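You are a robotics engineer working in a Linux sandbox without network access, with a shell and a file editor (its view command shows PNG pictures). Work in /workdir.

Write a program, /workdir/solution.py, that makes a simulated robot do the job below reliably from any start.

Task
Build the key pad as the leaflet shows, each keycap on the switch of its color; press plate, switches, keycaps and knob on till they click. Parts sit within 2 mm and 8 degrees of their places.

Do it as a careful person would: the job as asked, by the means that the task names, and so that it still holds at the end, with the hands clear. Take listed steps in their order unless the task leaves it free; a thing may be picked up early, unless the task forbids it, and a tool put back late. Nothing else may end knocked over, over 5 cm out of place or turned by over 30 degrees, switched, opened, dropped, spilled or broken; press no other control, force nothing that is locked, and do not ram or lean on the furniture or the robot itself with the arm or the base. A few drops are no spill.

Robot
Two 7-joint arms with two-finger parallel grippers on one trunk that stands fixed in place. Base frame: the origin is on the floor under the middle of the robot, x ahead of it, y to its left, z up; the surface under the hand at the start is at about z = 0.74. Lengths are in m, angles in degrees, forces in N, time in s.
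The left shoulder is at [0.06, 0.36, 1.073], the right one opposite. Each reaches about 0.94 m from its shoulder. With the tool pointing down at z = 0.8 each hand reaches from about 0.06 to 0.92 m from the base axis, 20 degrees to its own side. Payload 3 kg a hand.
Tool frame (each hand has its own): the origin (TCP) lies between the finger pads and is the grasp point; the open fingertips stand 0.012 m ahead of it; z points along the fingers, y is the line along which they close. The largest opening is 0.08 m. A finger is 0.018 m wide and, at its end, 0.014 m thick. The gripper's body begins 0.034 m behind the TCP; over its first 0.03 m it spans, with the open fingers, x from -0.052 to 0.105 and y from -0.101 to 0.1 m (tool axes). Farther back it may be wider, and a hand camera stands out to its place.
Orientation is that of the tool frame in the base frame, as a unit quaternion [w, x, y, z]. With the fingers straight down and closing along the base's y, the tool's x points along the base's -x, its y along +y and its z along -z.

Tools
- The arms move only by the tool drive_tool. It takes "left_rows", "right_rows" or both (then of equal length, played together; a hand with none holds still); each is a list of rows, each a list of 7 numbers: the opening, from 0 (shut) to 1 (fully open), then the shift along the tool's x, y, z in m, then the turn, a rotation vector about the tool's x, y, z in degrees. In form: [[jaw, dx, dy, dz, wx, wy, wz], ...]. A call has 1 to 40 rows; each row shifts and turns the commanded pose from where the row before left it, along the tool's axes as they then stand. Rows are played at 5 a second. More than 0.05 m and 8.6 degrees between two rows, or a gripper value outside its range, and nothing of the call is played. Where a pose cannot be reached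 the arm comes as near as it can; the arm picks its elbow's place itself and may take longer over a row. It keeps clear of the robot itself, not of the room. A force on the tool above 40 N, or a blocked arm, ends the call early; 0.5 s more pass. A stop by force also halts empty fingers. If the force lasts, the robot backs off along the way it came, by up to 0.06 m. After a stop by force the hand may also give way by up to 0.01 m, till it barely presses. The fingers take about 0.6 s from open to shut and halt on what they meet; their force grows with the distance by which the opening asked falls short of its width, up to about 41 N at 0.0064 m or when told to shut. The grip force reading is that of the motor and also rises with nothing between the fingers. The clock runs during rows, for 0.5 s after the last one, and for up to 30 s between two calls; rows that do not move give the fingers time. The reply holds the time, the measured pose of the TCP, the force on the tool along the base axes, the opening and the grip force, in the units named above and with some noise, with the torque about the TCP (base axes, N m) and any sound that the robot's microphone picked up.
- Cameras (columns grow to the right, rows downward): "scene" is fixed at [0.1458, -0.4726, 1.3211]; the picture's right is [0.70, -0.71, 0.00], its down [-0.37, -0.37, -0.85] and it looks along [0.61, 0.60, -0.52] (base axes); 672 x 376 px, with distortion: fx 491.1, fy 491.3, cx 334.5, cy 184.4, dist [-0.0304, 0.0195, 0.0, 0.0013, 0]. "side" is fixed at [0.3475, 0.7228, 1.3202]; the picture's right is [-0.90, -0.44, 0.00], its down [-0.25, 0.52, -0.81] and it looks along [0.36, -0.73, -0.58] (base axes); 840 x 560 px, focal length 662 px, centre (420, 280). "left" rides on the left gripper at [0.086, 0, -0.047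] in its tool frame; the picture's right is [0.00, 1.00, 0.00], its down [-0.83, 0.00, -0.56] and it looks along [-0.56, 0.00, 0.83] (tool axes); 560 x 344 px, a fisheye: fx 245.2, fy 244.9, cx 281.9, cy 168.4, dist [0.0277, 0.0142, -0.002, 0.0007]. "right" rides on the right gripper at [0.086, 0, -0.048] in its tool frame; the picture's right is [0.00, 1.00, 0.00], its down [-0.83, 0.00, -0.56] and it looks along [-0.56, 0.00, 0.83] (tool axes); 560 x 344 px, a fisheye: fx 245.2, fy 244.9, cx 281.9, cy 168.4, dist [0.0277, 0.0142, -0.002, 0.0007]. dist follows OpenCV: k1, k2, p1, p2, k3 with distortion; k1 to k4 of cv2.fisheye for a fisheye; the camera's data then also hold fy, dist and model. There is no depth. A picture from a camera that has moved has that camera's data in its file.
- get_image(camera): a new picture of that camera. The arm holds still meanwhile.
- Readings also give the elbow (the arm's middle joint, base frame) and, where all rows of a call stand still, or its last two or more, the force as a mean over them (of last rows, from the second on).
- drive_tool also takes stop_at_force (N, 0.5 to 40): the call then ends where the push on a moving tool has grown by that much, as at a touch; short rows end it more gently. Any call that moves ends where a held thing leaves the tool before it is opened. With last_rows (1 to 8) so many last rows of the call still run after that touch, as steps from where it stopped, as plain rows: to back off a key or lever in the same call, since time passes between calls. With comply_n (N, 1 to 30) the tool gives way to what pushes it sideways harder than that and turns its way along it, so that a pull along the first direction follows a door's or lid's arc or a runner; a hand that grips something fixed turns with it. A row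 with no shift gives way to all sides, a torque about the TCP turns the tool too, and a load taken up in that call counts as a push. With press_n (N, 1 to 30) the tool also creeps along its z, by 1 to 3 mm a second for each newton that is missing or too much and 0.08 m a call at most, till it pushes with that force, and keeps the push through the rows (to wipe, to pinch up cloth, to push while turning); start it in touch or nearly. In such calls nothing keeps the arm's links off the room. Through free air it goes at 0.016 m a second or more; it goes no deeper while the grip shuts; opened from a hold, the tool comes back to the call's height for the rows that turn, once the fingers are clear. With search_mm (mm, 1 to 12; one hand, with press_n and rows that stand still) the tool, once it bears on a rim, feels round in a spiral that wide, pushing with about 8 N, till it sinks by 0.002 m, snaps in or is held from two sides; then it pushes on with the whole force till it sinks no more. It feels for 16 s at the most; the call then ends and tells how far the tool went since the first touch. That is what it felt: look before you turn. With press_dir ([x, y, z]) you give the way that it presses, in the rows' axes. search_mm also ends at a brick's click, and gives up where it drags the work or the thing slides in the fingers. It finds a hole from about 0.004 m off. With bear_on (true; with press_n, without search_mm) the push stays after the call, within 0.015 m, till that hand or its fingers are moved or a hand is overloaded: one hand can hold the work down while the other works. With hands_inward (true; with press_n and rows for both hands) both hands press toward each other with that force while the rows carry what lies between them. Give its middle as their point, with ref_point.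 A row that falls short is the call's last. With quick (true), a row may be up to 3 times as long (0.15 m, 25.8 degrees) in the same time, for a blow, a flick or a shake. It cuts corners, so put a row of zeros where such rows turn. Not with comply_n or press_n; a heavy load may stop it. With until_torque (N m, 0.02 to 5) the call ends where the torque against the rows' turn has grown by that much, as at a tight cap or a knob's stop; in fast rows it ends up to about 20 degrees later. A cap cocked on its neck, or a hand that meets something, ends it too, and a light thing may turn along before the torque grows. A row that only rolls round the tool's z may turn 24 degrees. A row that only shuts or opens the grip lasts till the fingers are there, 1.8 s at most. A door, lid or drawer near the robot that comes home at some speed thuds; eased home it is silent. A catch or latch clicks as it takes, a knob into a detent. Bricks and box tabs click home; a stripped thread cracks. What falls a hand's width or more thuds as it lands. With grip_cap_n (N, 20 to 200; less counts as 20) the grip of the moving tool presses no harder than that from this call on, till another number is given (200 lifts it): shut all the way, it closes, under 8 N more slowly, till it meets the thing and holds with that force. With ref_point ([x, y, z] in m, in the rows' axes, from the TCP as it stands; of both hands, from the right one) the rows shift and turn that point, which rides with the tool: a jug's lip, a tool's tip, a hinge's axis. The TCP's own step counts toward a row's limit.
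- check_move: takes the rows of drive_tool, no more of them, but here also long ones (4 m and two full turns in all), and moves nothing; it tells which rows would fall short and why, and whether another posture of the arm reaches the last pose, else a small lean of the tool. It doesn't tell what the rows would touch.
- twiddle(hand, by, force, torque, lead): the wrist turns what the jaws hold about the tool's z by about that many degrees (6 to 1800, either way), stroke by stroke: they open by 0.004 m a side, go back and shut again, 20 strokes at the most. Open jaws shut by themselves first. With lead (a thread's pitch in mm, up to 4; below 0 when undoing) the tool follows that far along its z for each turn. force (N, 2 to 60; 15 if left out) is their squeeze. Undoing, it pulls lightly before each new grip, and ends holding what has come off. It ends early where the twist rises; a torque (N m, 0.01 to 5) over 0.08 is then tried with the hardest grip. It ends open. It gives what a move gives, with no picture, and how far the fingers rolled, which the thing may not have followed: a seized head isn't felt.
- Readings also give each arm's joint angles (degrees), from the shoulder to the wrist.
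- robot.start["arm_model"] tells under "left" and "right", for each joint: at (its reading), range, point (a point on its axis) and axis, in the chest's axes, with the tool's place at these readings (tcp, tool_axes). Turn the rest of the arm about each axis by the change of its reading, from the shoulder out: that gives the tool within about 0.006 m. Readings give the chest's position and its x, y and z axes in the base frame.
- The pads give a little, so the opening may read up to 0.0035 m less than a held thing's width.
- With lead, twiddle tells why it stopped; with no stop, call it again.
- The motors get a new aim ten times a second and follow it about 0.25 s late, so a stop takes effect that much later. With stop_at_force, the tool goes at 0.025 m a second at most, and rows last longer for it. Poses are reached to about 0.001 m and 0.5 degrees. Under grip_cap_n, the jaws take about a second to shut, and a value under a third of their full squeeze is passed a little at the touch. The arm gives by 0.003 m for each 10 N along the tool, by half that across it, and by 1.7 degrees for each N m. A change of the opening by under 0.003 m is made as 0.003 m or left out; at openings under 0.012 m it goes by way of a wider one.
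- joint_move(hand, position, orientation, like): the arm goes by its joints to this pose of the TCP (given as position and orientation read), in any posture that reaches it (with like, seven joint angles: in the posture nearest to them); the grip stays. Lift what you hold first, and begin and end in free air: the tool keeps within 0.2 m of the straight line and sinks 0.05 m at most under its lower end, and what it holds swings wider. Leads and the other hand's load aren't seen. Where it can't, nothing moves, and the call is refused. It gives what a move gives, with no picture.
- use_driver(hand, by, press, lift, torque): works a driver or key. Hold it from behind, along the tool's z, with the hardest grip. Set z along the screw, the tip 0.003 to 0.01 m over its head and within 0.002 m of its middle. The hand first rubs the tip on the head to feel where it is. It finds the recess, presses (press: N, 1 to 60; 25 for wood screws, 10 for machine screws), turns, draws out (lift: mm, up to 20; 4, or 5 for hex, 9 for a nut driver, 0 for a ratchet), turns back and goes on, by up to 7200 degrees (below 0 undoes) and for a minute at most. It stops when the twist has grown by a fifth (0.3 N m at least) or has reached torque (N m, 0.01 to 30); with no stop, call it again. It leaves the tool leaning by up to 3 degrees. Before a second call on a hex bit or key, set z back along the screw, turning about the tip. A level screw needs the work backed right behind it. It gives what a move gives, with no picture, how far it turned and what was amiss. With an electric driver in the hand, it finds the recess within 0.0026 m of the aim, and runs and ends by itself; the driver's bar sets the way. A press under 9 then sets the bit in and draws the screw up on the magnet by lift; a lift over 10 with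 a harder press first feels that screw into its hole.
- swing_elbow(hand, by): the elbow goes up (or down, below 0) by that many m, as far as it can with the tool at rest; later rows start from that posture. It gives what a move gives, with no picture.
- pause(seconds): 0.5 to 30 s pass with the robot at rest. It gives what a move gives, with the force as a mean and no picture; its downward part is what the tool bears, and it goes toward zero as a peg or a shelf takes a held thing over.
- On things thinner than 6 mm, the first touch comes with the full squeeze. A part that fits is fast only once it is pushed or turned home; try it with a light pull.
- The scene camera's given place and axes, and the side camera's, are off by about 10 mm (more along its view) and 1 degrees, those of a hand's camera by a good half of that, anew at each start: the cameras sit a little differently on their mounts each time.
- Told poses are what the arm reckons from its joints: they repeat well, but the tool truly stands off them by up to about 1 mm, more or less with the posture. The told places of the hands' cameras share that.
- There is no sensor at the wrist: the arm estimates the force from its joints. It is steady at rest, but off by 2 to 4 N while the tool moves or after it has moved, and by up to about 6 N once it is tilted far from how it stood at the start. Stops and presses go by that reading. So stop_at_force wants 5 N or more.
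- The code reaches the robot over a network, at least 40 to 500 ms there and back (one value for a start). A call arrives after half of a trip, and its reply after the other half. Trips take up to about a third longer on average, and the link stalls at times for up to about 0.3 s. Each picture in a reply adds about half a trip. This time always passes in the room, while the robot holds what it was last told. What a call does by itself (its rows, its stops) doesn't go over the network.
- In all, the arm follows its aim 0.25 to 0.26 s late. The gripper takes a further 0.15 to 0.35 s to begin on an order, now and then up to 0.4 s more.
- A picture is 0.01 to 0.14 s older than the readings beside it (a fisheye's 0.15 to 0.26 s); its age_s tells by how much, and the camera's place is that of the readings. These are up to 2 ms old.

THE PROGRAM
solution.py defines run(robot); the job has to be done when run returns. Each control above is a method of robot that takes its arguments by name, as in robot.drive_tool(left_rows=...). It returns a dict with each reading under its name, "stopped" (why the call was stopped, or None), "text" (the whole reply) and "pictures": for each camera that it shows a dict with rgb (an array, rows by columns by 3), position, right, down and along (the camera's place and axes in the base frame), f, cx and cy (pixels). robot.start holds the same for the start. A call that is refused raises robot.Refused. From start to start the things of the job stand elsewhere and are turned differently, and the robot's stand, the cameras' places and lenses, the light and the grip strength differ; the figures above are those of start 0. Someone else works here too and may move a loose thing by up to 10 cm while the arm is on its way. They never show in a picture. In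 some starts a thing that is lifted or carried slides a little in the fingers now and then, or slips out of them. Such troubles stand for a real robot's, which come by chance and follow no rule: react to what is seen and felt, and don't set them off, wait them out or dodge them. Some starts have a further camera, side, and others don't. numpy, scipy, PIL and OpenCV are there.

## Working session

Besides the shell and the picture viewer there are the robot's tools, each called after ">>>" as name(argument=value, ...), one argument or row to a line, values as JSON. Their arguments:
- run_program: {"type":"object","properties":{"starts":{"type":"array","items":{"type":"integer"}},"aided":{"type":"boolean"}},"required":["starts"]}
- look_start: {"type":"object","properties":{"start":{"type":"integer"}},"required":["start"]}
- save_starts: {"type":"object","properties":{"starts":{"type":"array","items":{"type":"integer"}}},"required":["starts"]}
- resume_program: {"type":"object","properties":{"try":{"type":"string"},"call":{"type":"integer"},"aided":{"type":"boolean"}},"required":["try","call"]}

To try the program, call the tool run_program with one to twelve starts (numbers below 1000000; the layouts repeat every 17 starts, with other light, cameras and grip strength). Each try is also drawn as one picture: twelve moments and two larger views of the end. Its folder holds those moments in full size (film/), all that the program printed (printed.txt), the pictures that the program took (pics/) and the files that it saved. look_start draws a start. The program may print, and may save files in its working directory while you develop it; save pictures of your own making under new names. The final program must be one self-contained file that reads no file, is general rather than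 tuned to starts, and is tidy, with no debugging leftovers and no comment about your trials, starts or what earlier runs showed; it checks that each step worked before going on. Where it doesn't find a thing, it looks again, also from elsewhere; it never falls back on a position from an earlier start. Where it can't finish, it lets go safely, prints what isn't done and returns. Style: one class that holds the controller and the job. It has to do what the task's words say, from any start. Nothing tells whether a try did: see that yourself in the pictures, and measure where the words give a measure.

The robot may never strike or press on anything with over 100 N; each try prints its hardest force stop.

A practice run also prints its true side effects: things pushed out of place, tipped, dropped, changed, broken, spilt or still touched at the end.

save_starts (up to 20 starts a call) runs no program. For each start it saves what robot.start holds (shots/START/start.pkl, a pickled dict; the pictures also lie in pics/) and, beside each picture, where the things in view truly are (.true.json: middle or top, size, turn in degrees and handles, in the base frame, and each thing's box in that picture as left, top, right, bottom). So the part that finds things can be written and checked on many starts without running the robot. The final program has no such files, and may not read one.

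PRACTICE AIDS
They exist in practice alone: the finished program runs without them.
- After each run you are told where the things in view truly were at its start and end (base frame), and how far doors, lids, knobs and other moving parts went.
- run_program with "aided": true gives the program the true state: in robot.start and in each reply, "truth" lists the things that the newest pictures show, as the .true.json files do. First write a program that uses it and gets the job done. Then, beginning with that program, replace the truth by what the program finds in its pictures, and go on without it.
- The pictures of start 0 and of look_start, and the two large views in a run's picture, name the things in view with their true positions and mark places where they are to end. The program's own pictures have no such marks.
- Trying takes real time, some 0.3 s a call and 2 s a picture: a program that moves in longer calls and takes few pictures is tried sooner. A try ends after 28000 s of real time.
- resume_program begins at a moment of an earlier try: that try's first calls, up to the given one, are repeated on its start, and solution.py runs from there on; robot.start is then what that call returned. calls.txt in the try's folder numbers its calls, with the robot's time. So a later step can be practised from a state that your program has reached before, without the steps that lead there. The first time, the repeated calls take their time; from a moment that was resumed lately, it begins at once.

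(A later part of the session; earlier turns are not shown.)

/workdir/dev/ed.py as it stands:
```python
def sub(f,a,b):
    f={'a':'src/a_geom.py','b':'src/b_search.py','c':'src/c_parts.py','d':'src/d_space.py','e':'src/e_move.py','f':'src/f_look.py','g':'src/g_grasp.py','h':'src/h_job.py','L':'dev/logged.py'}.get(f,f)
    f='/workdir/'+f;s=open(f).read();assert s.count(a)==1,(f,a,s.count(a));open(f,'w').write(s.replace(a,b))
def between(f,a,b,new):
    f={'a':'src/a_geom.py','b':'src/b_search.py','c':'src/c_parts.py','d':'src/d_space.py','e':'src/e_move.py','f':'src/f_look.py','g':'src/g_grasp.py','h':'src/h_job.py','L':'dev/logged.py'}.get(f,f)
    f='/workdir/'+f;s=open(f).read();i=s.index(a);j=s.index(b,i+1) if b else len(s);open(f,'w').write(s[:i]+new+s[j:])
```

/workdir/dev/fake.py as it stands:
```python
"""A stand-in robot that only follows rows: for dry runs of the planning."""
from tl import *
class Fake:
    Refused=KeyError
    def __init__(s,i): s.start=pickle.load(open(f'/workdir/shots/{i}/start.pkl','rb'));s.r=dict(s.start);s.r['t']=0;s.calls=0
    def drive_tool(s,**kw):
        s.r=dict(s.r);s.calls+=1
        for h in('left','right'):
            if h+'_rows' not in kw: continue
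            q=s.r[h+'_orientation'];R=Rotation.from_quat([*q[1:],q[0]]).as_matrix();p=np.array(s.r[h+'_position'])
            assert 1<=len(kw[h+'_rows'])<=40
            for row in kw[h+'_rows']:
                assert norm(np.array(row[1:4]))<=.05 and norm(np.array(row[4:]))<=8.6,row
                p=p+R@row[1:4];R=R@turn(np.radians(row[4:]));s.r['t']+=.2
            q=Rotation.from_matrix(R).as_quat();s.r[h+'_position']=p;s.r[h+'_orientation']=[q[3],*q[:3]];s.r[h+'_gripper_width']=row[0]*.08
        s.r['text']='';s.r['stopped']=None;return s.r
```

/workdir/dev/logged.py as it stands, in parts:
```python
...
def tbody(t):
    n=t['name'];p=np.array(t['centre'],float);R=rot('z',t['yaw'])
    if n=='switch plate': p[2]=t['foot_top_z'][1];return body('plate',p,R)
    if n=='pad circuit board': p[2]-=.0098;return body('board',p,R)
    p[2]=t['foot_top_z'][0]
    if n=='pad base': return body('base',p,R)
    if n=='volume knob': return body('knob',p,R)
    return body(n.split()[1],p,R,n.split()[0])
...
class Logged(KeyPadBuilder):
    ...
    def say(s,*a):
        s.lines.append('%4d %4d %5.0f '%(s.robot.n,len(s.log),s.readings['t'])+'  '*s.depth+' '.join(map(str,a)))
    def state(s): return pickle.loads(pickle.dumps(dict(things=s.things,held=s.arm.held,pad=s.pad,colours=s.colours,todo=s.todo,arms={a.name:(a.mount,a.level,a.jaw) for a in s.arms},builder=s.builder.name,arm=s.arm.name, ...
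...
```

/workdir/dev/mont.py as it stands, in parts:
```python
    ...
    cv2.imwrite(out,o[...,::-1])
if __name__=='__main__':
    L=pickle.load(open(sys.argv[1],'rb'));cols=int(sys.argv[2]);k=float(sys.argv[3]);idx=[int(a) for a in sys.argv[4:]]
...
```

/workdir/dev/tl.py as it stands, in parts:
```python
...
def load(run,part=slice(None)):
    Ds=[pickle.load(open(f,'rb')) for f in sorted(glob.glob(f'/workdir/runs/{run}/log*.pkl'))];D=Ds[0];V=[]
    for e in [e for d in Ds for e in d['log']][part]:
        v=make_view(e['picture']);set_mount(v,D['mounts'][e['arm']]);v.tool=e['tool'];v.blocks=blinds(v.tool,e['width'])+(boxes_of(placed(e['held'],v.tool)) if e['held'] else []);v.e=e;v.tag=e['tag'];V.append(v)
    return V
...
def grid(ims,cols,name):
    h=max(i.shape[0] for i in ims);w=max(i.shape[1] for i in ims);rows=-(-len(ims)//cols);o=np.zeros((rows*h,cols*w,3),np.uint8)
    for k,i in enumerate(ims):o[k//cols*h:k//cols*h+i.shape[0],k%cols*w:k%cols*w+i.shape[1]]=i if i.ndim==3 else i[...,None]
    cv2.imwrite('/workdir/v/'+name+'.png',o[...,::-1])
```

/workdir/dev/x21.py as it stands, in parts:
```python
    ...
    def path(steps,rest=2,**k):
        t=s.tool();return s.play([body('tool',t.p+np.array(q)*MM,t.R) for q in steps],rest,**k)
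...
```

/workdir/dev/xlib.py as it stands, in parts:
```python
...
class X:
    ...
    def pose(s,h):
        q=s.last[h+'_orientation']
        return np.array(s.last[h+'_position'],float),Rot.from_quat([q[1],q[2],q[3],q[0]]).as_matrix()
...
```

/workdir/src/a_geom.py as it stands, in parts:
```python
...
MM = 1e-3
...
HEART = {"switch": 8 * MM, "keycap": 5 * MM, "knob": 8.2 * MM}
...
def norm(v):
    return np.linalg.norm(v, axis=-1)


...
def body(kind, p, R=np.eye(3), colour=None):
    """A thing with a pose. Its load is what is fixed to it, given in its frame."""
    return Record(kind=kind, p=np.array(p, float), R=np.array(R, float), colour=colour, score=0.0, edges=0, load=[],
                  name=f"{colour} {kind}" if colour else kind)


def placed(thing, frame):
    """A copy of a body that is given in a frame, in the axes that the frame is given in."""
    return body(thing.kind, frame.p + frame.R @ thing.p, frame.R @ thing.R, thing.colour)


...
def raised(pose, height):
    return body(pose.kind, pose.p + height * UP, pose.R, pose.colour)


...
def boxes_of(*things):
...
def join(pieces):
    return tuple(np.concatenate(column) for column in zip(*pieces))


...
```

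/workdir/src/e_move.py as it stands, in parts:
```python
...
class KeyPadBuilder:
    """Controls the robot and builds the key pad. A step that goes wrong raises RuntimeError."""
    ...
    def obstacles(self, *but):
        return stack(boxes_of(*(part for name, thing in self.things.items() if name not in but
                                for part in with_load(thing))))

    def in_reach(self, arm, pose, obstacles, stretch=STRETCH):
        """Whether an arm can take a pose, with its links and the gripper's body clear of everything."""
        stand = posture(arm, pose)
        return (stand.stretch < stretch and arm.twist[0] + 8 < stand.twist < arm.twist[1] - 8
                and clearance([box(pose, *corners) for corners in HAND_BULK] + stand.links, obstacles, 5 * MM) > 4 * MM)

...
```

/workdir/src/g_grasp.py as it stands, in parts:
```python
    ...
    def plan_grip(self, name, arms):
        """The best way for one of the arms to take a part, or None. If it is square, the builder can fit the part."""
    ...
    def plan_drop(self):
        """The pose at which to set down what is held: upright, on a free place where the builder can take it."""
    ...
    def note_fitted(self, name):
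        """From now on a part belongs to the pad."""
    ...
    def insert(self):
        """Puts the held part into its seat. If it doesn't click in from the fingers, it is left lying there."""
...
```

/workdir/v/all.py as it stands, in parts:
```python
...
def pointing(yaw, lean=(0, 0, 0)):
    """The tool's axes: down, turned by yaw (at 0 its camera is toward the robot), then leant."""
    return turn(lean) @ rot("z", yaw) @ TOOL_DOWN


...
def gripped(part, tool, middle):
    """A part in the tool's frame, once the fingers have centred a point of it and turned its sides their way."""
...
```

>>> run_program(
  starts=[0,1,3,5,7,8,9,10,12,13,14,16],
  aided=true,
)

```text
start 0: the program ran to its end; ended at 109 s after 45 calls; force stops 0; side effects: none; picture: runs/035_start0/film.png
truly, at the start (base frame, m): pad base middle [0.651, 0.102, 0.754], turned -152.0 degrees; pad circuit board middle [0.735, 0.304, 0.768], turned -105.0 degrees; switch plate middle [0.643, 0.328, 0.757], turned -105.0 degrees; red switch middle [0.648, -0.072, 0.752], turned 47.0 degrees; yellow switch middle [0.737, -0.028, 0.752], turned -27.0 degrees; blue switch middle [0.882, -0.189, 0.748], turned 142.0 degrees; green switch middle [0.65, -0.033, 0.752], turned -176.0 degrees; orange switch middle [0.684, -0.037, 0.752], turned -94.0 degrees; purple switch middle [0.574, -0.118, 0.748], turned -18.0 degrees; red keycap middle [0.76, -0.09, 0.749], turned 170.0 degrees; yellow keycap middle [0.762, -0.125, 0.749], turned -90.0 degrees; blue keycap middle [0.736, -0.167, 0.749], turned 76.0 degrees; green keycap middle [0.662, -0.123, 0.749], turned -113.0 degrees; orange keycap middle [0.647, -0.166, 0.749], turned 104.0 degrees; purple keycap middle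 [0.722, -0.124, 0.749], turned -35.0 degrees; volume knob middle [0.616, -0.126, 0.752], turned -19.0 degrees
truly, at the end (base frame, m): pad base middle [0.651, 0.102, 0.754], turned -152.0 degrees; pad circuit board middle [0.735, 0.304, 0.768], turned -105.0 degrees; switch plate middle [0.643, 0.328, 0.757], turned -105.0 degrees; red switch middle [0.648, -0.072, 0.752], turned 47.0 degrees; yellow switch middle [0.737, -0.028, 0.752], turned -27.0 degrees; blue switch middle [0.882, -0.189, 0.748], turned 142.0 degrees; green switch middle [0.65, -0.033, 0.752], turned -176.0 degrees; orange switch middle [0.684, -0.037, 0.752], turned -94.0 degrees; purple switch middle [0.574, -0.118, 0.748], turned -18.0 degrees; red keycap middle [0.76, -0.09, 0.749], turned 170.0 degrees; yellow keycap middle [0.762, -0.125, 0.749], turned -90.0 degrees; blue keycap middle [0.736, -0.167, 0.749], turned 76.0 degrees; green keycap middle [0.662, -0.123, 0.749], turned -113.0 degrees; orange keycap middle [0.647, -0.166, 0.749], turned 104.0 degrees; purple keycap middle [0.722, -0.124, 0.749], turned -35.0 degrees; volume knob middle [0.616, -0.126, 0.752], turned -19.0 degrees
l [687. 317. 743.] y165 s0.98 survey off [-4. -5. -3.] -1
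r [689. -95. 739.] y0 s0.97 survey off [-6. -7.  1.] -0
11 found; worst 1.9 missing ['blue switch', 'purple switch']

start 1: the program ran to its end; ended at 115 s after 44 calls; force stops 0; side effects: none; picture: runs/035_start1/film.png
truly, at the start (base frame, m): pad base middle [0.735, -0.081, 0.754], turned -10.0 degrees; pad circuit board middle [0.626, -0.395, 0.765], turned 86.0 degrees; switch plate middle [0.745, -0.33, 0.757], turned 86.0 degrees; red switch middle [0.722, 0.029, 0.752], turned 130.0 degrees; yellow switch middle [0.8, 0.136, 0.752], turned 57.0 degrees; blue switch middle [0.748, 0.153, 0.752], turned -152.0 degrees; green switch middle [0.785, 0.037, 0.752], turned 90.0 degrees; orange switch middle [0.791, 0.172, 0.752], turned 42.0 degrees; purple switch middle [0.785, 0.081, 0.752], turned 90.0 degrees; red keycap middle [0.699, 0.084, 0.749], turned 31.0 degrees; yellow keycap middle [0.638, 0.125, 0.749], turned 90.0 degrees; blue keycap middle [0.638, 0.037, 0.749], turned 90.0 degrees; green keycap middle [0.638, 0.081, 0.749], turned 90.0 degrees; orange keycap middle [0.631, 0.165, 0.749], turned 70.0 degrees; purple keycap middle [0.73, -0.005, 0.745], turned -93.0 degrees; volume knob middle [0.698, 0.153, 0.752], turned 107.0 degrees
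truly, at the end (base frame, m): pad base middle [0.735, -0.081, 0.754], turned -10.0 degrees; pad circuit board middle [0.626, -0.395, 0.765], turned 86.0 degrees; switch plate middle [0.745, -0.33, 0.757], turned 86.0 degrees; red switch middle [0.722, 0.029, 0.752], turned 130.0 degrees; yellow switch middle [0.8, 0.136, 0.752], turned 57.0 degrees; blue switch middle [0.748, 0.153, 0.752], turned -152.0 degrees; green switch middle [0.785, 0.037, 0.752], turned 90.0 degrees; orange switch middle [0.791, 0.172, 0.752], turned 42.0 degrees; purple switch middle [0.785, 0.081, 0.752], turned 90.0 degrees; red keycap middle [0.699, 0.084, 0.749], turned 31.0 degrees; yellow keycap middle [0.638, 0.125, 0.749], turned 90.0 degrees; blue keycap middle [0.638, 0.037, 0.749], turned 90.0 degrees; green keycap middle [0.638, 0.081, 0.749], turned 90.0 degrees; orange keycap middle [0.631, 0.165, 0.749], turned 70.0 degrees; purple keycap middle [0.73, -0.005, 0.745], turned -93.0 degrees; volume knob middle [0.698, 0.153, 0.752], turned 107.0 degrees
l [710.  95. 740.] y-0 s0.97 survey off [ 3. -5. -0.] 0
r [ 700. -327.  742.] y176 s0.88 survey off [-2.  9. -2.] -4
13 found; worst 5.1 missing []

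start 3: the program ran to its end; ended at 110 s after 45 calls; force stops 0; side effects: none; picture: runs/035_start3/film.png
truly, at the start (base frame, m): pad base middle [0.72, 0.118, 0.754], turned -87.0 degrees; pad circuit board middle [0.746, 0.308, 0.768], turned -92.0 degrees; switch plate middle [0.651, 0.312, 0.757], turned -92.0 degrees; red switch middle [0.607, -0.064, 0.752], turned 87.0 degrees; yellow switch middle [0.615, -0.125, 0.752], turned -90.0 degrees; blue switch middle [0.658, -0.161, 0.752], turned -8.0 degrees; green switch middle [0.646, -0.045, 0.752], turned -38.0 degrees; orange switch middle [0.684, 0.009, 0.748], turned 90.0 degrees; purple switch middle [0.615, -0.081, 0.752], turned -90.0 degrees; red keycap middle [0.608, -0.156, 0.749], turned -7.0 degrees; yellow keycap middle [0.685, -0.082, 0.749], turned 14.0 degrees; blue keycap middle [0.739, -0.026, 0.749], turned 11.0 degrees; green keycap middle [0.722, -0.096, 0.749], turned 85.0 degrees; orange keycap middle [0.677, -0.126, 0.749], turned -29.0 degrees; purple keycap middle [0.68, -0.045, 0.749], turned -165.0 degrees; volume knob middle [0.733, -0.162, 0.752], turned 115.0 degrees
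truly, at the end (base frame, m): pad base middle [0.72, 0.118, 0.754], turned -87.0 degrees; pad circuit board middle [0.746, 0.308, 0.768], turned -92.0 degrees; switch plate middle [0.651, 0.312, 0.757], turned -92.0 degrees; red switch middle [0.607, -0.064, 0.752], turned 87.0 degrees; yellow switch middle [0.615, -0.125, 0.752], turned -90.0 degrees; blue switch middle [0.658, -0.161, 0.752], turned -8.0 degrees; green switch middle [0.646, -0.045, 0.752], turned -38.0 degrees; orange switch middle [0.684, 0.009, 0.748], turned 90.0 degrees; purple switch middle [0.615, -0.081, 0.752], turned -90.0 degrees; red keycap middle [0.608, -0.156, 0.749], turned -7.0 degrees; yellow keycap middle [0.685, -0.082, 0.749], turned 14.0 degrees; blue keycap middle [0.739, -0.026, 0.749], turned 11.0 degrees; green keycap middle [0.722, -0.096, 0.749], turned 85.0 degrees; orange keycap middle [0.677, -0.126, 0.749], turned -29.0 degrees; purple keycap middle [0.68, -0.045, 0.749], turned -165.0 degrees; volume knob middle [0.733, -0.162, 0.752], turned 115.0 degrees
l [696. 309. 743.] y178 s0.94 survey off [ 2.  6. -3.] -2
r [690. -94. 739.] y-0 s0.98 survey off [11. -2.  1.] 0
11 found; worst 1.7 missing ['blue switch', 'green switch']

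start 5: the program ran to its end; ended at 112 s after 44 calls; force stops 0; side effects: none; picture: runs/035_start5/film.png
truly, at the start (base frame, m): pad base middle [0.648, -0.075, 0.754], turned 101.0 degrees; pad circuit board middle [0.608, -0.315, 0.768], turned 104.0 degrees; switch plate middle [0.705, -0.265, 0.757], turned 90.0 degrees; red switch middle [0.676, 0.07, 0.752], turned 165.0 degrees; yellow switch middle [0.674, 0.117, 0.752], turned -164.0 degrees; blue switch middle [0.751, 0.065, 0.752], turned -179.0 degrees; green switch middle [0.593, 0.214, 0.752], turned -110.0 degrees; orange switch middle [0.603, 0.044, 0.748], turned 26.0 degrees; purple switch middle [0.752, 0.102, 0.752], turned 146.0 degrees; red keycap middle [0.714, 0.072, 0.749], turned 95.0 degrees; yellow keycap middle [0.588, 0.175, 0.749], turned 90.0 degrees; blue keycap middle [0.635, 0.039, 0.745], turned -155.0 degrees; green keycap middle [0.588, 0.131, 0.749], turned 90.0 degrees; orange keycap middle [0.636, 0.175, 0.749], turned 90.0 degrees; purple keycap middle [0.578, 0.093, 0.749], turned 46.0 degrees; volume knob middle [0.66, 0.213, 0.752], turned 90.0 degrees
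truly, at the end (base frame, m): pad base middle [0.648, -0.075, 0.754], turned 101.0 degrees; pad circuit board middle [0.608, -0.315, 0.768], turned 104.0 degrees; switch plate middle [0.705, -0.265, 0.757], turned 90.0 degrees; red switch middle [0.676, 0.07, 0.752], turned 165.0 degrees; yellow switch middle [0.674, 0.117, 0.752], turned -164.0 degrees; blue switch middle [0.751, 0.065, 0.752], turned -179.0 degrees; green switch middle [0.593, 0.214, 0.752], turned -110.0 degrees; orange switch middle [0.603, 0.044, 0.748], turned 26.0 degrees; purple switch middle [0.752, 0.102, 0.752], turned 146.0 degrees; red keycap middle [0.714, 0.072, 0.749], turned 95.0 degrees; yellow keycap middle [0.588, 0.175, 0.749], turned 90.0 degrees; blue keycap middle [0.635, 0.039, 0.745], turned -155.0 degrees; green keycap middle [0.588, 0.131, 0.749], turned 90.0 degrees; orange keycap middle [0.636, 0.175, 0.749], turned 90.0 degrees; purple keycap middle [0.578, 0.093, 0.749], turned 46.0 degrees; volume knob middle [0.66, 0.213, 0.752], turned 90.0 degrees
l [661. 145. 741.] y180 s0.93 survey off [-5.  8. -1.] 0
r [ 660. -265.  742.] y0 s0.95 survey off [-10.   4.  -2.] 4
13 found; worst 1.7 missing []

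start 7: the program ran to its end; ended at 112 s after 44 calls; force stops 0; side effects: none; picture: runs/035_start7/film.png
truly, at the start (base frame, m): pad base middle [0.696, -0.146, 0.754], turned -29.0 degrees; pad circuit board middle [0.647, -0.447, 0.764], turned -102.0 degrees; switch plate middle [0.755, -0.365, 0.757], turned 90.0 degrees; red switch middle [0.793, 0.121, 0.752], turned 40.0 degrees; yellow switch middle [0.597, 0.064, 0.748], turned -180.0 degrees; blue switch middle [0.68, 0.039, 0.752], turned 72.0 degrees; green switch middle [0.769, 0.027, 0.752], turned 81.0 degrees; orange switch middle [0.758, -0.027, 0.752], turned 149.0 degrees; purple switch middle [0.661, 0.074, 0.752], turned 9.0 degrees; red keycap middle [0.801, 0.071, 0.749], turned -103.0 degrees; yellow keycap middle [0.586, -0.054, 0.745], turned -156.0 degrees; blue keycap middle [0.719, 0.029, 0.749], turned -69.0 degrees; green keycap middle [0.732, 0.069, 0.749], turned 25.0 degrees; orange keycap middle [0.654, 0.114, 0.749], turned 109.0 degrees; purple keycap middle [0.683, -0.03, 0.749], turned -179.0 degrees; volume knob middle [0.748, 0.119, 0.752], turned -161.0 degrees
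truly, at the end (base frame, m): pad base middle [0.696, -0.146, 0.754], turned -29.0 degrees; pad circuit board middle [0.647, -0.447, 0.764], turned -102.0 degrees; switch plate middle [0.755, -0.365, 0.757], turned 90.0 degrees; red switch middle [0.793, 0.121, 0.752], turned 40.0 degrees; yellow switch middle [0.597, 0.064, 0.748], turned -180.0 degrees; blue switch middle [0.68, 0.039, 0.752], turned 72.0 degrees; green switch middle [0.769, 0.027, 0.752], turned 81.0 degrees; orange switch middle [0.758, -0.027, 0.752], turned 149.0 degrees; purple switch middle [0.661, 0.074, 0.752], turned 9.0 degrees; red keycap middle [0.801, 0.071, 0.749], turned -103.0 degrees; yellow keycap middle [0.586, -0.054, 0.745], turned -156.0 degrees; blue keycap middle [0.719, 0.029, 0.749], turned -69.0 degrees; green keycap middle [0.732, 0.069, 0.749], turned 25.0 degrees; orange keycap middle [0.654, 0.114, 0.749], turned 109.0 degrees; purple keycap middle [0.683, -0.03, 0.749], turned -179.0 degrees; volume knob middle [0.748, 0.119, 0.752], turned -161.0 degrees
l [711.  45. 740.] y-0 s0.96 survey off [-4.  0.  0.] 0
r [ 710. -364.  742.] y-0 s0.95 survey off [-3.  1. -2.] 0
13 found; worst 1.5 missing []

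start 8: the program ran to its end; ended at 116 s after 44 calls; force stops 0; side effects: none; picture: runs/035_start8/film.png
truly, at the start (base frame, m): pad base middle [0.67, -0.168, 0.754], turned -34.0 degrees; pad circuit board middle [0.604, -0.359, 0.768], turned 94.0 degrees; switch plate middle [0.699, -0.352, 0.757], turned 94.0 degrees; red switch middle [0.726, 0.031, 0.752], turned -69.0 degrees; yellow switch middle [0.574, 0.025, 0.752], turned 60.0 degrees; blue switch middle [0.606, 0.12, 0.752], turned -3.0 degrees; green switch middle [0.735, -0.013, 0.752], turned 90.0 degrees; orange switch middle [0.704, 0.066, 0.752], turned -27.0 degrees; purple switch middle [0.706, 0.113, 0.752], turned 121.0 degrees; red keycap middle [0.743, 0.118, 0.749], turned 129.0 degrees; yellow keycap middle [0.675, -0.027, 0.749], turned -36.0 degrees; blue keycap middle [0.588, -0.013, 0.749], turned 90.0 degrees; green keycap middle [0.772, -0.055, 0.745], turned 94.0 degrees; orange keycap middle [0.683, 0.013, 0.749], turned 51.0 degrees; purple keycap middle [0.636, -0.013, 0.749], turned 90.0 degrees; volume knob middle [0.72, -0.071, 0.748], turned -58.0 degrees
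truly, at the end (base frame, m): pad base middle [0.67, -0.168, 0.754], turned -34.0 degrees; pad circuit board middle [0.604, -0.359, 0.768], turned 94.0 degrees; switch plate middle [0.699, -0.352, 0.757], turned 94.0 degrees; red switch middle [0.726, 0.031, 0.752], turned -69.0 degrees; yellow switch middle [0.574, 0.025, 0.752], turned 60.0 degrees; blue switch middle [0.606, 0.12, 0.752], turned -3.0 degrees; green switch middle [0.735, -0.013, 0.752], turned 90.0 degrees; orange switch middle [0.704, 0.066, 0.752], turned -27.0 degrees; purple switch middle [0.706, 0.113, 0.752], turned 121.0 degrees; red keycap middle [0.743, 0.118, 0.749], turned 129.0 degrees; yellow keycap middle [0.675, -0.027, 0.749], turned -36.0 degrees; blue keycap middle [0.588, -0.013, 0.749], turned 90.0 degrees; green keycap middle [0.772, -0.055, 0.745], turned 94.0 degrees; orange keycap middle [0.683, 0.013, 0.749], turned 51.0 degrees; purple keycap middle [0.636, -0.013, 0.749], turned 90.0 degrees; volume knob middle [0.72, -0.071, 0.748], turned -58.0 degrees
l [659.  46. 740.] y-180 s0.99 survey off [ 6. -1.  0.] -0
r [ 654. -357.  742.] y4 s0.95 survey off [-7. -6. -2.] 0
13 found; worst 1.1 missing []

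start 9: the program ran to its end; ended at 124 s after 46 calls; force stops 0; side effects: none; picture: runs/035_start9/film.png
truly, at the start (base frame, m): pad base middle [0.714, -0.223, 0.754], turned -90.0 degrees; pad circuit board middle [0.667, -0.479, 0.767], turned 55.0 degrees; switch plate middle [0.758, -0.416, 0.757], turned 89.0 degrees; red switch middle [0.737, -0.019, 0.752], turned 90.0 degrees; yellow switch middle [0.642, 0.055, 0.752], turned -91.0 degrees; blue switch middle [0.78, -0.017, 0.752], turned 8.0 degrees; green switch middle [0.73, 0.014, 0.752], turned 70.0 degrees; orange switch middle [0.826, 0.077, 0.749], turned 54.0 degrees; purple switch middle [0.746, 0.07, 0.752], turned 141.0 degrees; red keycap middle [0.686, -0.019, 0.749], turned 90.0 degrees; yellow keycap middle [0.768, 0.021, 0.749], turned 92.0 degrees; blue keycap middle [0.638, -0.063, 0.749], turned 90.0 degrees; green keycap middle [0.791, -0.078, 0.749], turned 23.0 degrees; orange keycap middle [0.686, 0.025, 0.749], turned 90.0 degrees; purple keycap middle [0.725, -0.08, 0.749], turned 62.0 degrees; volume knob middle [0.71, 0.063, 0.752], turned 90.0 degrees
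truly, at the end (base frame, m): pad base middle [0.638, -0.193, 0.754], turned -91.0 degrees; pad circuit board middle [0.667, -0.479, 0.767], turned 55.0 degrees; switch plate middle [0.758, -0.416, 0.757], turned 89.0 degrees; red switch middle [0.737, -0.019, 0.752], turned 90.0 degrees; yellow switch middle [0.642, 0.055, 0.752], turned -91.0 degrees; blue switch middle [0.78, -0.017, 0.752], turned 8.0 degrees; green switch middle [0.73, 0.014, 0.752], turned 70.0 degrees; orange switch middle [0.826, 0.077, 0.749], turned 54.0 degrees; purple switch middle [0.746, 0.07, 0.752], turned 141.0 degrees; red keycap middle [0.686, -0.019, 0.749], turned 90.0 degrees; yellow keycap middle [0.768, 0.021, 0.749], turned 92.0 degrees; blue keycap middle [0.638, -0.063, 0.749], turned 90.0 degrees; green keycap middle [0.791, -0.078, 0.749], turned 23.0 degrees; orange keycap middle [0.686, 0.025, 0.749], turned 90.0 degrees; purple keycap middle [0.725, -0.08, 0.749], turned 62.0 degrees; volume knob middle [0.71, 0.063, 0.752], turned 90.0 degrees
l [710.  -4. 740.] y-0 s0.98 survey off [-3.  4. -0.] 0
r [ 713. -416.  743.] y179 s0.91 survey off [-12.   2.  -3.] -3
13 found; worst 3.8 missing []

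start 10: the program ran to its end; ended at 120 s after 44 calls; force stops 0; side effects: none; picture: runs/035_start10/film.png
truly, at the start (base frame, m): pad base middle [0.686, -0.084, 0.754], turned 152.0 degrees; pad circuit board middle [0.641, -0.27, 0.768], turned 109.0 degrees; switch plate middle [0.752, -0.312, 0.757], turned 86.0 degrees; red switch middle [0.737, 0.081, 0.752], turned 90.0 degrees; yellow switch middle [0.784, 0.027, 0.752], turned 25.0 degrees; blue switch middle [0.615, 0.134, 0.752], turned 179.0 degrees; green switch middle [0.8, 0.073, 0.752], turned 132.0 degrees; orange switch middle [0.79, 0.124, 0.752], turned 58.0 degrees; purple switch middle [0.647, 0.17, 0.752], turned 77.0 degrees; red keycap middle [0.704, 0.053, 0.749], turned -21.0 degrees; yellow keycap middle [0.69, 0.125, 0.749], turned 166.0 degrees; blue keycap middle [0.745, 0.118, 0.749], turned 64.0 degrees; green keycap middle [0.638, 0.081, 0.749], turned 90.0 degrees; orange keycap middle [0.822, -0.003, 0.745], turned 140.0 degrees; purple keycap middle [0.759, 0.163, 0.749], turned -105.0 degrees; volume knob middle [0.71, 0.163, 0.752], turned 90.0 degrees
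truly, at the end (base frame, m): pad base middle [0.686, -0.084, 0.754], turned 152.0 degrees; pad circuit board middle [0.641, -0.27, 0.768], turned 109.0 degrees; switch plate middle [0.752, -0.312, 0.757], turned 86.0 degrees; red switch middle [0.737, 0.081, 0.752], turned 90.0 degrees; yellow switch middle [0.784, 0.027, 0.752], turned 25.0 degrees; blue switch middle [0.615, 0.134, 0.752], turned 179.0 degrees; green switch middle [0.8, 0.073, 0.752], turned 132.0 degrees; orange switch middle [0.79, 0.124, 0.752], turned 58.0 degrees; purple switch middle [0.647, 0.17, 0.752], turned 77.0 degrees; red keycap middle [0.704, 0.053, 0.749], turned -21.0 degrees; yellow keycap middle [0.69, 0.125, 0.749], turned 166.0 degrees; blue keycap middle [0.745, 0.118, 0.749], turned 64.0 degrees; green keycap middle [0.638, 0.081, 0.749], turned 90.0 degrees; orange keycap middle [0.822, -0.003, 0.745], turned 140.0 degrees; purple keycap middle [0.759, 0.163, 0.749], turned -105.0 degrees; volume knob middle [0.71, 0.163, 0.752], turned 90.0 degrees
l [711.  94. 740.] y0 s0.97 survey off [-1. -7. -0.] -0
r [ 708. -307.  742.] y176 s0.93 survey off [ 5. -5. -2.] 0
13 found; worst 1.8 missing []

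start 12: the program ran to its end; ended at 114 s after 44 calls; force stops 0; side effects: none; picture: runs/035_start12/film.png
truly, at the start (base frame, m): pad base middle [0.705, -0.133, 0.754], turned 12.0 degrees; pad circuit board middle [0.643, -0.295, 0.768], turned -56.0 degrees; switch plate middle [0.755, -0.307, 0.757], turned 90.0 degrees; red switch middle [0.682, 0.094, 0.752], turned 31.0 degrees; yellow switch middle [0.785, 0.125, 0.752], turned 90.0 degrees; blue switch middle [0.747, 0.132, 0.752], turned 34.0 degrees; green switch middle [0.784, 0.168, 0.752], turned -34.0 degrees; orange switch middle [0.737, 0.037, 0.752], turned 90.0 degrees; purple switch middle [0.776, 0.091, 0.752], turned -163.0 degrees; red keycap middle [0.699, 0.035, 0.749], turned -163.0 degrees; yellow keycap middle [0.629, 0.122, 0.749], turned -156.0 degrees; blue keycap middle [0.734, 0.083, 0.749], turned -30.0 degrees; green keycap middle [0.622, 0.07, 0.749], turned 145.0 degrees; orange keycap middle [0.795, 0.023, 0.749], turned -140.0 degrees; purple keycap middle [0.652, 0.165, 0.749], turned -164.0 degrees; volume knob middle [0.71, 0.163, 0.752], turned 90.0 degrees
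truly, at the end (base frame, m): pad base middle [0.705, -0.133, 0.754], turned 12.0 degrees; pad circuit board middle [0.643, -0.295, 0.768], turned -56.0 degrees; switch plate middle [0.755, -0.307, 0.757], turned 90.0 degrees; red switch middle [0.682, 0.094, 0.752], turned 31.0 degrees; yellow switch middle [0.785, 0.125, 0.752], turned 90.0 degrees; blue switch middle [0.747, 0.132, 0.752], turned 34.0 degrees; green switch middle [0.784, 0.168, 0.752], turned -34.0 degrees; orange switch middle [0.737, 0.037, 0.752], turned 90.0 degrees; purple switch middle [0.776, 0.091, 0.752], turned -163.0 degrees; red keycap middle [0.699, 0.035, 0.749], turned -163.0 degrees; yellow keycap middle [0.629, 0.122, 0.749], turned -156.0 degrees; blue keycap middle [0.734, 0.083, 0.749], turned -30.0 degrees; green keycap middle [0.622, 0.07, 0.749], turned 145.0 degrees; orange keycap middle [0.795, 0.023, 0.749], turned -140.0 degrees; purple keycap middle [0.652, 0.165, 0.749], turned -164.0 degrees; volume knob middle [0.71, 0.163, 0.752], turned 90.0 degrees
l [711.  95. 740.] y-0 s0.99 survey off [ 5. -2.  0.] 0
r [ 709. -306.  742.] y-0 s0.94 survey off [-2. -0. -2.] 0
13 found; worst 1.2 missing []

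start 13: the program ran to its end; ended at 111 s after 43 calls; force stops 0; side effects: none; picture: runs/035_start13/film.png
truly, at the start (base frame, m): pad base middle [0.698, -0.241, 0.754], turned 159.0 degrees; pad circuit board middle [0.651, -0.433, 0.766], turned 173.0 degrees; switch plate middle [0.759, -0.415, 0.757], turned 91.0 degrees; red switch middle [0.789, -0.028, 0.752], turned 178.0 degrees; yellow switch middle [0.785, 0.025, 0.752], turned 90.0 degrees; blue switch middle [0.598, -0.101, 0.748], turned -38.0 degrees; green switch middle [0.696, -0.013, 0.752], turned -177.0 degrees; orange switch middle [0.755, -0.068, 0.752], turned -66.0 degrees; purple switch middle [0.748, 0.069, 0.752], turned 2.0 degrees; red keycap middle [0.638, -0.026, 0.749], turned 72.0 degrees; yellow keycap middle [0.625, 0.057, 0.749], turned -94.0 degrees; blue keycap middle [0.638, -0.063, 0.749], turned 90.0 degrees; green keycap middle [0.79, 0.061, 0.749], turned -155.0 degrees; orange keycap middle [0.797, -0.072, 0.749], turned -21.0 degrees; purple keycap middle [0.686, -0.063, 0.749], turned 90.0 degrees; volume knob middle [0.749, -0.021, 0.752], turned -176.0 degrees
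truly, at the end (base frame, m): pad base middle [0.698, -0.241, 0.754], turned 159.0 degrees; pad circuit board middle [0.651, -0.433, 0.766], turned 173.0 degrees; switch plate middle [0.759, -0.415, 0.757], turned 91.0 degrees; red switch middle [0.789, -0.028, 0.752], turned 178.0 degrees; yellow switch middle [0.785, 0.025, 0.752], turned 90.0 degrees; blue switch middle [0.598, -0.101, 0.748], turned -38.0 degrees; green switch middle [0.696, -0.013, 0.752], turned -177.0 degrees; orange switch middle [0.755, -0.068, 0.752], turned -66.0 degrees; purple switch middle [0.748, 0.069, 0.752], turned 2.0 degrees; red keycap middle [0.638, -0.026, 0.749], turned 72.0 degrees; yellow keycap middle [0.625, 0.057, 0.749], turned -94.0 degrees; blue keycap middle [0.638, -0.063, 0.749], turned 90.0 degrees; green keycap middle [0.79, 0.061, 0.749], turned -155.0 degrees; orange keycap middle [0.797, -0.072, 0.749], turned -21.0 degrees; purple keycap middle [0.686, -0.063, 0.749], turned 90.0 degrees; volume knob middle [0.749, -0.021, 0.752], turned -176.0 degrees
l [710.  -6. 740.] y0 s0.99 survey off [-3.  0.  0.] -0
r [ 711. -415.  742.] y-0 s0.97 survey off [-1. -2. -2.] 0
13 found; worst 1.7 missing []

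start 14: the program ran to its end; ended at 115 s after 44 calls; force stops 0; side effects: none; picture: runs/035_start14/film.png
truly, at the start (base frame, m): pad base middle [0.613, -0.122, 0.754], turned -83.0 degrees; pad circuit board middle [0.61, -0.29, 0.767], turned -60.0 degrees; switch plate middle [0.705, -0.315, 0.757], turned 90.0 degrees; red switch middle [0.594, 0.165, 0.752], turned -25.0 degrees; yellow switch middle [0.592, 0.122, 0.752], turned 56.0 degrees; blue switch middle [0.687, 0.125, 0.752], turned 90.0 degrees; green switch middle [0.612, 0.031, 0.752], turned -24.0 degrees; orange switch middle [0.775, 0.051, 0.748], turned 76.0 degrees; purple switch middle [0.776, 0.118, 0.749], turned -122.0 degrees; red keycap middle [0.776, 0.083, 0.745], turned -4.0 degrees; yellow keycap middle [0.719, 0.168, 0.749], turned 50.0 degrees; blue keycap middle [0.703, 0.034, 0.749], turned 30.0 degrees; green keycap middle [0.602, 0.07, 0.749], turned -31.0 degrees; orange keycap middle [0.646, 0.159, 0.749], turned -154.0 degrees; purple keycap middle [0.663, 0.078, 0.749], turned -13.0 degrees; volume knob middle [0.726, 0.116, 0.752], turned -136.0 degrees
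truly, at the end (base frame, m): pad base middle [0.613, -0.122, 0.754], turned -83.0 degrees; pad circuit board middle [0.61, -0.29, 0.767], turned -60.0 degrees; switch plate middle [0.705, -0.315, 0.757], turned 90.0 degrees; red switch middle [0.594, 0.165, 0.752], turned -25.0 degrees; yellow switch middle [0.592, 0.122, 0.752], turned 56.0 degrees; blue switch middle [0.687, 0.125, 0.752], turned 90.0 degrees; green switch middle [0.612, 0.031, 0.752], turned -24.0 degrees; orange switch middle [0.775, 0.051, 0.748], turned 76.0 degrees; purple switch middle [0.776, 0.118, 0.749], turned -122.0 degrees; red keycap middle [0.776, 0.083, 0.745], turned -4.0 degrees; yellow keycap middle [0.719, 0.168, 0.749], turned 50.0 degrees; blue keycap middle [0.703, 0.034, 0.749], turned 30.0 degrees; green keycap middle [0.602, 0.07, 0.749], turned -31.0 degrees; orange keycap middle [0.646, 0.159, 0.749], turned -154.0 degrees; purple keycap middle [0.663, 0.078, 0.749], turned -13.0 degrees; volume knob middle [0.726, 0.116, 0.752], turned -136.0 degrees
l [661.  95. 740.] y-0 s0.93 survey off [ -5. -11.   0.] 0
r [ 659. -315.  743.] y0 s0.89 survey off [-3. -0. -3.] -0
13 found; worst 4.9 missing []

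start 16: the program ran to its end; ended at 113 s after 44 calls; force stops 0; side effects: none; picture: runs/035_start16/film.png
truly, at the start (base frame, m): pad base middle [0.669, -0.141, 0.754], turned -172.0 degrees; pad circuit board middle [0.592, -0.442, 0.765], turned 26.0 degrees; switch plate middle [0.703, -0.368, 0.757], turned 87.0 degrees; red switch middle [0.657, 0.069, 0.752], turned -11.0 degrees; yellow switch middle [0.545, 0.089, 0.749], turned -105.0 degrees; blue switch middle [0.739, 0.032, 0.752], turned 36.0 degrees; green switch middle [0.622, 0.117, 0.752], turned -77.0 degrees; orange switch middle [0.701, -0.025, 0.752], turned -42.0 degrees; purple switch middle [0.718, 0.145, 0.749], turned 106.0 degrees; red keycap middle [0.603, 0.065, 0.749], turned -5.0 degrees; yellow keycap middle [0.741, 0.077, 0.749], turned 21.0 degrees; blue keycap middle [0.631, 0.025, 0.749], turned -61.0 degrees; green keycap middle [0.64, -0.028, 0.749], turned -38.0 degrees; orange keycap middle [0.658, 0.119, 0.749], turned 72.0 degrees; purple keycap middle [0.545, 0.011, 0.745], turned -1.0 degrees; volume knob middle [0.695, 0.078, 0.752], turned -107.0 degrees
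truly, at the end (base frame, m): pad base middle [0.669, -0.141, 0.754], turned -172.0 degrees; pad circuit board middle [0.592, -0.442, 0.765], turned 26.0 degrees; switch plate middle [0.703, -0.368, 0.757], turned 87.0 degrees; red switch middle [0.657, 0.069, 0.752], turned -11.0 degrees; yellow switch middle [0.545, 0.089, 0.749], turned -105.0 degrees; blue switch middle [0.739, 0.032, 0.752], turned 36.0 degrees; green switch middle [0.622, 0.117, 0.752], turned -77.0 degrees; orange switch middle [0.701, -0.025, 0.752], turned -42.0 degrees; purple switch middle [0.718, 0.145, 0.749], turned 106.0 degrees; red keycap middle [0.603, 0.065, 0.749], turned -5.0 degrees; yellow keycap middle [0.741, 0.077, 0.749], turned 21.0 degrees; blue keycap middle [0.631, 0.025, 0.749], turned -61.0 degrees; green keycap middle [0.64, -0.028, 0.749], turned -38.0 degrees; orange keycap middle [0.658, 0.119, 0.749], turned 72.0 degrees; purple keycap middle [0.545, 0.011, 0.745], turned -1.0 degrees; volume knob middle [0.695, 0.078, 0.752], turned -107.0 degrees
l [660.  45. 740.] y0 s0.90 survey off [-4. 12. -0.] 4
r [ 658. -367.  742.] y177 s0.98 survey off [ 1. -5. -2.] -1
13 found; worst 5.0 missing []
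```

```bash
cd /workdir && cat > dev/t_plan2.py <<'E'
from fake import *
def state(run,k=-1):
    i=int(run.split('start')[1]);L=[e for f in sorted(glob.glob(f'/workdir/runs/{run}/log*.pkl')) for e in pickle.load(open(f,'rb'))['log']];e=L[k]
    r=Fake(i%17);s=KeyPadBuilder(r);s.things=e['things'];s.pad=e['pad'];s.colours=e['colours'];s.todo=e['todo']
    for a in s.arms:
        a.mount[:],a.level,a.jaw=e['arms'][a.name]
        if a.name==e['builder']: s.builder=a
        else: s.helper=a
    s.arm=[a for a in s.arms if a.name==e['arm']][0];s.arm.held=e['held'];s.readings=dict(e['readings']);return s,e
def put(s,pose,w):
    q=Rotation.from_matrix(pose.R).as_quat();n=s.arm.name
    s.readings[n+'_position']=pose.p;s.readings[n+'_orientation']=[q[3],*q[:3]];s.readings[n+'_gripper_width']=w
if __name__=='__main__':
  for run in sys.argv[1:]:
    s,e=state(run);t0=time.time();out=[]
    for n,t in e['truth'].items():
        if n not in s.things and n in s.todo: b=tbody(t);b.score=1;s.things[n]=b
    for n in list(s.todo):
        o=n[:2]+n.split()[-1][0]+':'
        if n not in s.things: out.append(o+'?');s.things[n]=body(n.split()[-1],[0,0,0],colour=n.split()[0]);s.note_fitted(n);continue
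        for step in range(4):
            g=s.plan_grip(n,s.arms)
            if not g: o+='--';break
            o+='%s%.0f'%('Q' if g.square else 'B' if g.arm is s.builder else 'H',g.cost)
            if g.square: break
            s.arm=g.arm;s.arm.held=gripped(s.things.pop(n),g.pose,g.middle);put(s,raised(g.pose,.024),g.width-.0015);t1=time.time()
            try: pose=s.plan_drop();s.things[n]=placed(s.arm.held,pose);o+='(%.0f,%.0f,%.0f%s)'%(*s.things[n].p*1e3-[0,0,740],' %.0fs'%(time.time()-t1) if time.time()-t1>3 else '')
            except RuntimeError: o+='!NOPLACE';s.things[n]=placed(s.arm.held,g.pose);break
            finally: s.arm.held=None
        if ':Q' not in o or g.cost>8: out.append(o)
        s.note_fitted(n)
    print(run[4:],' '.join(out),'%.0fs'%(time.time()-t0),flush=True)
E
cd dev; (python3 t_plan2.py 035_start{0,1,3,5,7,8} & python3 t_plan2.py 035_start{9,10,12,13,14,16}; wait); grep -h '\*' ../runs/035*/trace.txt | sed -E 's/ +/ /g' | head -12
```

```text
 14 6 26 * swing_elbow left [ -27. 31. 35. 123. -32. 34. -153.] -> [ -18. 29. 27. 124. -24. 32. -158.] [-0.1 0. -0.1]
 19 8 33 * swing_elbow left [ -39. 34. 36. 121. 6. 35. -156.] -> [ -30. 31. 28. 121. 15. 36. -162.] [0.1 0. 0. ]
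 37 16 66 * swing_elbow right [ -6. 36. 28. 118. -27. 16. -92.] -> [ -0. 34. 22. 118. -17. 14. -100.] [-0.1 0. 0. ]
 40 17 71 * swing_elbow right [ -13. 43. 34. 100. -31. 47. -166.] -> [ 6. 37. 13. 101. -11. 42. -178.] [0. 0.5 0.3]
 12 5 23 * swing_elbow right [-21. 38. 23. 115. -23. 14. -96.] -> [ -14. 36. 17. 115. -10. 13. -105.] [0.1 0.3 0. ]
 15 6 28 * swing_elbow right [ -27. 42. 27. 99. -26. 45. -170.] -> [ -22. 41. 22. 99. -21. 44. -173.] [ 0.7 -0.4 0.7]
 39 17 77 * swing_elbow left [ -2. 45. 35. 94. -32. 51. -157.] -> [ 12. 40. 18. 95. -15. 47. -166.] [ 0.2 -0.1 0.3]
 12 5 24 * swing_elbow right [-21. 38. 25. 113. -24. 17. -95.] -> [ -15. 36. 19. 114. -14. 16. -102.] [-0.2 -1.2 0.2]
 15 6 29 * swing_elbow right [ -28. 43. 31. 97. -28. 47. -168.] -> [ -5. 38. 4. 98. -4. 44. -182.] [-0.1 0.2 0.9]
 39 17 81 * swing_elbow left [ -3. 47. 37. 93. -34. 52. -155.] -> [ 23. 40. 5. 95. -4. 46. -172.] [ 0.1 -0.1 -0.1]
 12 5 23 * swing_elbow right [-19. 37. 24. 113. -23. 17. -95.] -> [ -12. 36. 16. 114. -10. 15. -104.] [ 0.1 -0.1 -0.2]
 15 6 28 * swing_elbow right [ -25. 43. 28. 97. -26. 47. -170.] -> [ -18. 40. 19. 98. -17. 45. -175.] [-0.1 0.1 0.2]Traceback (most recent call last):
  File "/workdir/dev/t_plan2.py", line 22, in <module>
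    g=s.plan_grip(n,s.arms)
  File "/workdir/v/all.py", line 1226, in plan_grip
    for grip, arm in product(grips_of(part), arms)]
                             ~~~~~~~~^^^^^^
  File "/workdir/v/all.py", line 796, in grips_of
    extra = abs(R[:, 2] @ part.R[:, 1]) * sizes.width / 2 if large else -upright * 9 * MM * np.tan(np.radians(abs(lean)))
                                                                        ^^^^^^^^
TypeError: The numpy boolean negative, the `-` operator, is not supported, use the `~` operator or the logical_not function instead.
Traceback (most recent call last):
  File "/workdir/dev/t_plan2.py", line 22, in <module>
    g=s.plan_grip(n,s.arms)
  File "/workdir/v/all.py", line 1226, in plan_grip
    for grip, arm in product(grips_of(part), arms)]
                             ~~~~~~~~^^^^^^
  File "/workdir/v/all.py", line 796, in grips_of
    extra = abs(R[:, 2] @ part.R[:, 1]) * sizes.width / 2 if large else -upright * 9 * MM * np.tan(np.radians(abs(lean)))
                                                                        ^^^^^^^^
TypeError: The numpy boolean negative, the `-` operator, is not supported, use the `~` operator or the logical_not function instead.
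```

```bash
cd /workdir && python3 - <<'E'
import sys;sys.path.insert(0,'/workdir/dev')
from ed import *
sub('d','-upright * 9 * MM * np.tan(np.radians(abs(lean)))','-9 * MM * upright * np.tan(np.radians(abs(lean)))')
E
cd dev; (python3 t_plan2.py 035_start{0,1,3,5,7,8} & python3 t_plan2.py 035_start{9,10,12,13,14,16}; wait) 2>&1 | tail -30
```

```text
start0 bls:H32(720,26,-0)Q0 pus:B24(552,-94,-0)Q0 rek:H29(708,-46,4)Q1 yek:B25(708,-46,4)Q1 blk:B29(684,-70,4)Q1 ork:B22(660,-106,4)Q1 puk:B23(684,-82,4)Q1 2s
start9 bob:B22(744,-274,3)B20(768,-274,3)B21(792,-274,3)B20(732,-250,3) plp:B21(756,-274,7)B21(732,-250,7)B21(732,-238,7)B21(732,-226,7) yes:H32(684,-46,6 27s)B21(708,-130,1)Q0 bls:B30(744,-34,5)Q1 grs:H28(720,-10,5 22s)B23(732,-22,5)B21(732,-34,5)B21(732,-34,5) ors:H34(720,-10,5 19s)B22(732,-34,5)B21(732,-34,5)B21(732,-34,5) pus:H29(720,-10,5 24s)B23(732,-34,5)B21(732,-34,5)B21(732,-34,5) rek:B22(684,-46,5)Q0 yek:H30(720,-22,6 10s)Q3 blk:B25(684,-46,5)Q0 grk:B35(780,-130,1)B21(756,-142,1)B21(732,-154,1)B21(708,-166,1) ork:H28(708,-10,5 7s)B22(696,-34,5)B21(684,-46,5)B21(684,-46,5) puk:B29(708,-130,1)B21(708,-142,1)B21(708,-154,1)B21(708,-166,1) knk:H27(708,-10,5 4s)B21(696,-34,5)B21(684,-58,5)B21(684,-58,5) 135s
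start10 res:H27(708,-22,2 8s)Q1 yes:H30(708,-22,1 5s)Q0 bls:H29(708,-22,1 5s)Q0 grs:H32(720,-22,2 9s)Q2 ors:H29(708,-22,2 9s)Q1 pus:H30(708,-22,3 11s)B21(672,-166,1)Q0 rek:H28!NOPLACE yek:H28!NOPLACE blk:H28!NOPLACE grk:H29!NOPLACE ork:-- puk:H28!NOPLACE knk:H27(708,-22,4 15s)B21(672,-166,1)Q0 137s
start12 res:H27(696,-34,0)Q0 yes:H30(696,-34,0)Q0 bls:H27(696,-34,0)Q0 grs:H29(696,-34,0)Q0 ors:B24(732,-34,0)Q0 pus:H28(696,-34,0)Q0 rek:B22(696,-34,0)Q0 yek:H30(660,-34,0)Q0 blk:H28(684,-34,1)Q0 grk:B28(660,-430,0)Q0 ork:H41(708,-34,0)Q0 puk:H30(684,-34,0)Q0 knk:H27(708,-34,1 3s)Q0 14s
start13 res:B23(756,-130,0)Q0 yes:H31(720,26,4)Q1 bls:B25(624,-130,0)Q0 pus:H28(720,26,4)Q1 rek:Q10 yek:H36(660,26,4)Q1 grk:H36(720,26,4)Q1 ork:B29(780,-130,0)Q1 5s
start14 res:H28(684,-34,0)Q0 yes:B22(684,-34,0)Q0 bls:B23(684,-34,0)Q0 ors:B30(744,-34,0)Q1 pus:H34(708,-34,0)Q0 rek:H33(684,-82,0)Q0 yek:H34(684,-34,0)Q0 grk:B21(612,50,4)Q0 ork:H28(612,74,4)Q0 knk:B26(696,62,4)Q1 6s
start16 yes:B27(648,74,5)Q0 pus:H30(708,26,5)Q1 yek:B23(720,26,5)Q1 grk:B28(648,2,5)Q0 ork:B26(648,98,5)Q0 puk:B35(600,2,7)Q0 3s
start1 res:H29!NOPLACE yes:H29!NOPLACE bls:H27!NOPLACE grs:H33!NOPLACE ors:H28!NOPLACE pus:H29!NOPLACE rek:H28!NOPLACE yek:H31!NOPLACE blk:H32!NOPLACE grk:H30!NOPLACE ork:H36!NOPLACE puk:B28(720,-154,1)Q0 knk:H27!NOPLACE 386s
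start3 bls:B22(636,26,-0)Q0 rek:B29(624,-130,4)Q0 grk:B23(636,-46,4)Q0 knk:B25(684,-82,4)Q1 2s
start5 yes:B22(672,98,5)Q1 bls:B25(720,14,1)Q1 grs:H29(636,110,5)Q0 ors:B28(636,98,5)Q0 pus:H29(720,14,1)Q1 rek:B24(708,14,1)Q1 yek:H28(636,110,5)Q2 grk:H29(624,98,5)Q0 ork:H28(636,110,5)Q2 puk:B24(624,98,5)Q0 knk:H27(660,110,5)Q1 6s
start7 res:H29(720,-10,4 23s)Q0 yes:B27(744,-82,0)Q0 grs:B25(744,-82,0)Q0 pus:H27(672,14,4)Q0 rek:H31(672,14,4)Q0 yek:B27(672,14,4)Q1 blk:B22(720,14,4)Q1 grk:H27(708,26,4)Q1 ork:H29(684,26,4)Q0 knk:H28(708,26,4)Q0 29s
start8 pus:B25(684,74,4)Q1 rek:H34(696,62,4)Q1 yek:B29(744,-118,0)Q0 2s
```

```bash
cd /workdir/dev && cat > t_map.py <<'E'
from t_plan2 import *
def draw(s,extra=None):
    k=700;im=np.full((int(.62*k),int(1.1*k),3),255,np.uint8)
    def px(p): return (int((.55-p[1])*k),int((.92-p[0])*k))
    obs=s.obstacles(*[n for n,t in s.things.items() if t.kind in HEART])
    for x in np.arange(.42,.9,.02):
        for y in np.arange(-.54,.55,.02):
            for j,a in enumerate((s.builder,s.helper)):
                if norm(np.array([x,y])-a.shoulder[:2])>.8: continue
                n=sum(s.in_reach(a,body('tool',[x,y,.757],pointing(w)),obs) for w in range(0,360,45))
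                if n: u=px([x,y]);cv2.circle(im,(u[0]+6*j-3,u[1]),1+(n>3)+(n>6),(255,0,0) if j==0 else (0,0,255),-1)
    for n,t in s.things.items():
        if n=='table': continue
        for m,R,h in boxes_of(t):
            c=np.array([m+R@(h*sg) for sg in product((-1,1),repeat=3)]);cv2.polylines(im,[cv2.convexHull(np.array([px(p) for p in c]))],True,RGB.get(t.colour,(0,0,0)),1)
    return im
if __name__=='__main__': grid([draw(state(r)[0]) for r in sys.argv[1:]],2,'map')
E
python3 t_map.py 035_start{1,9,10,12}
```

```text
(no output)
```

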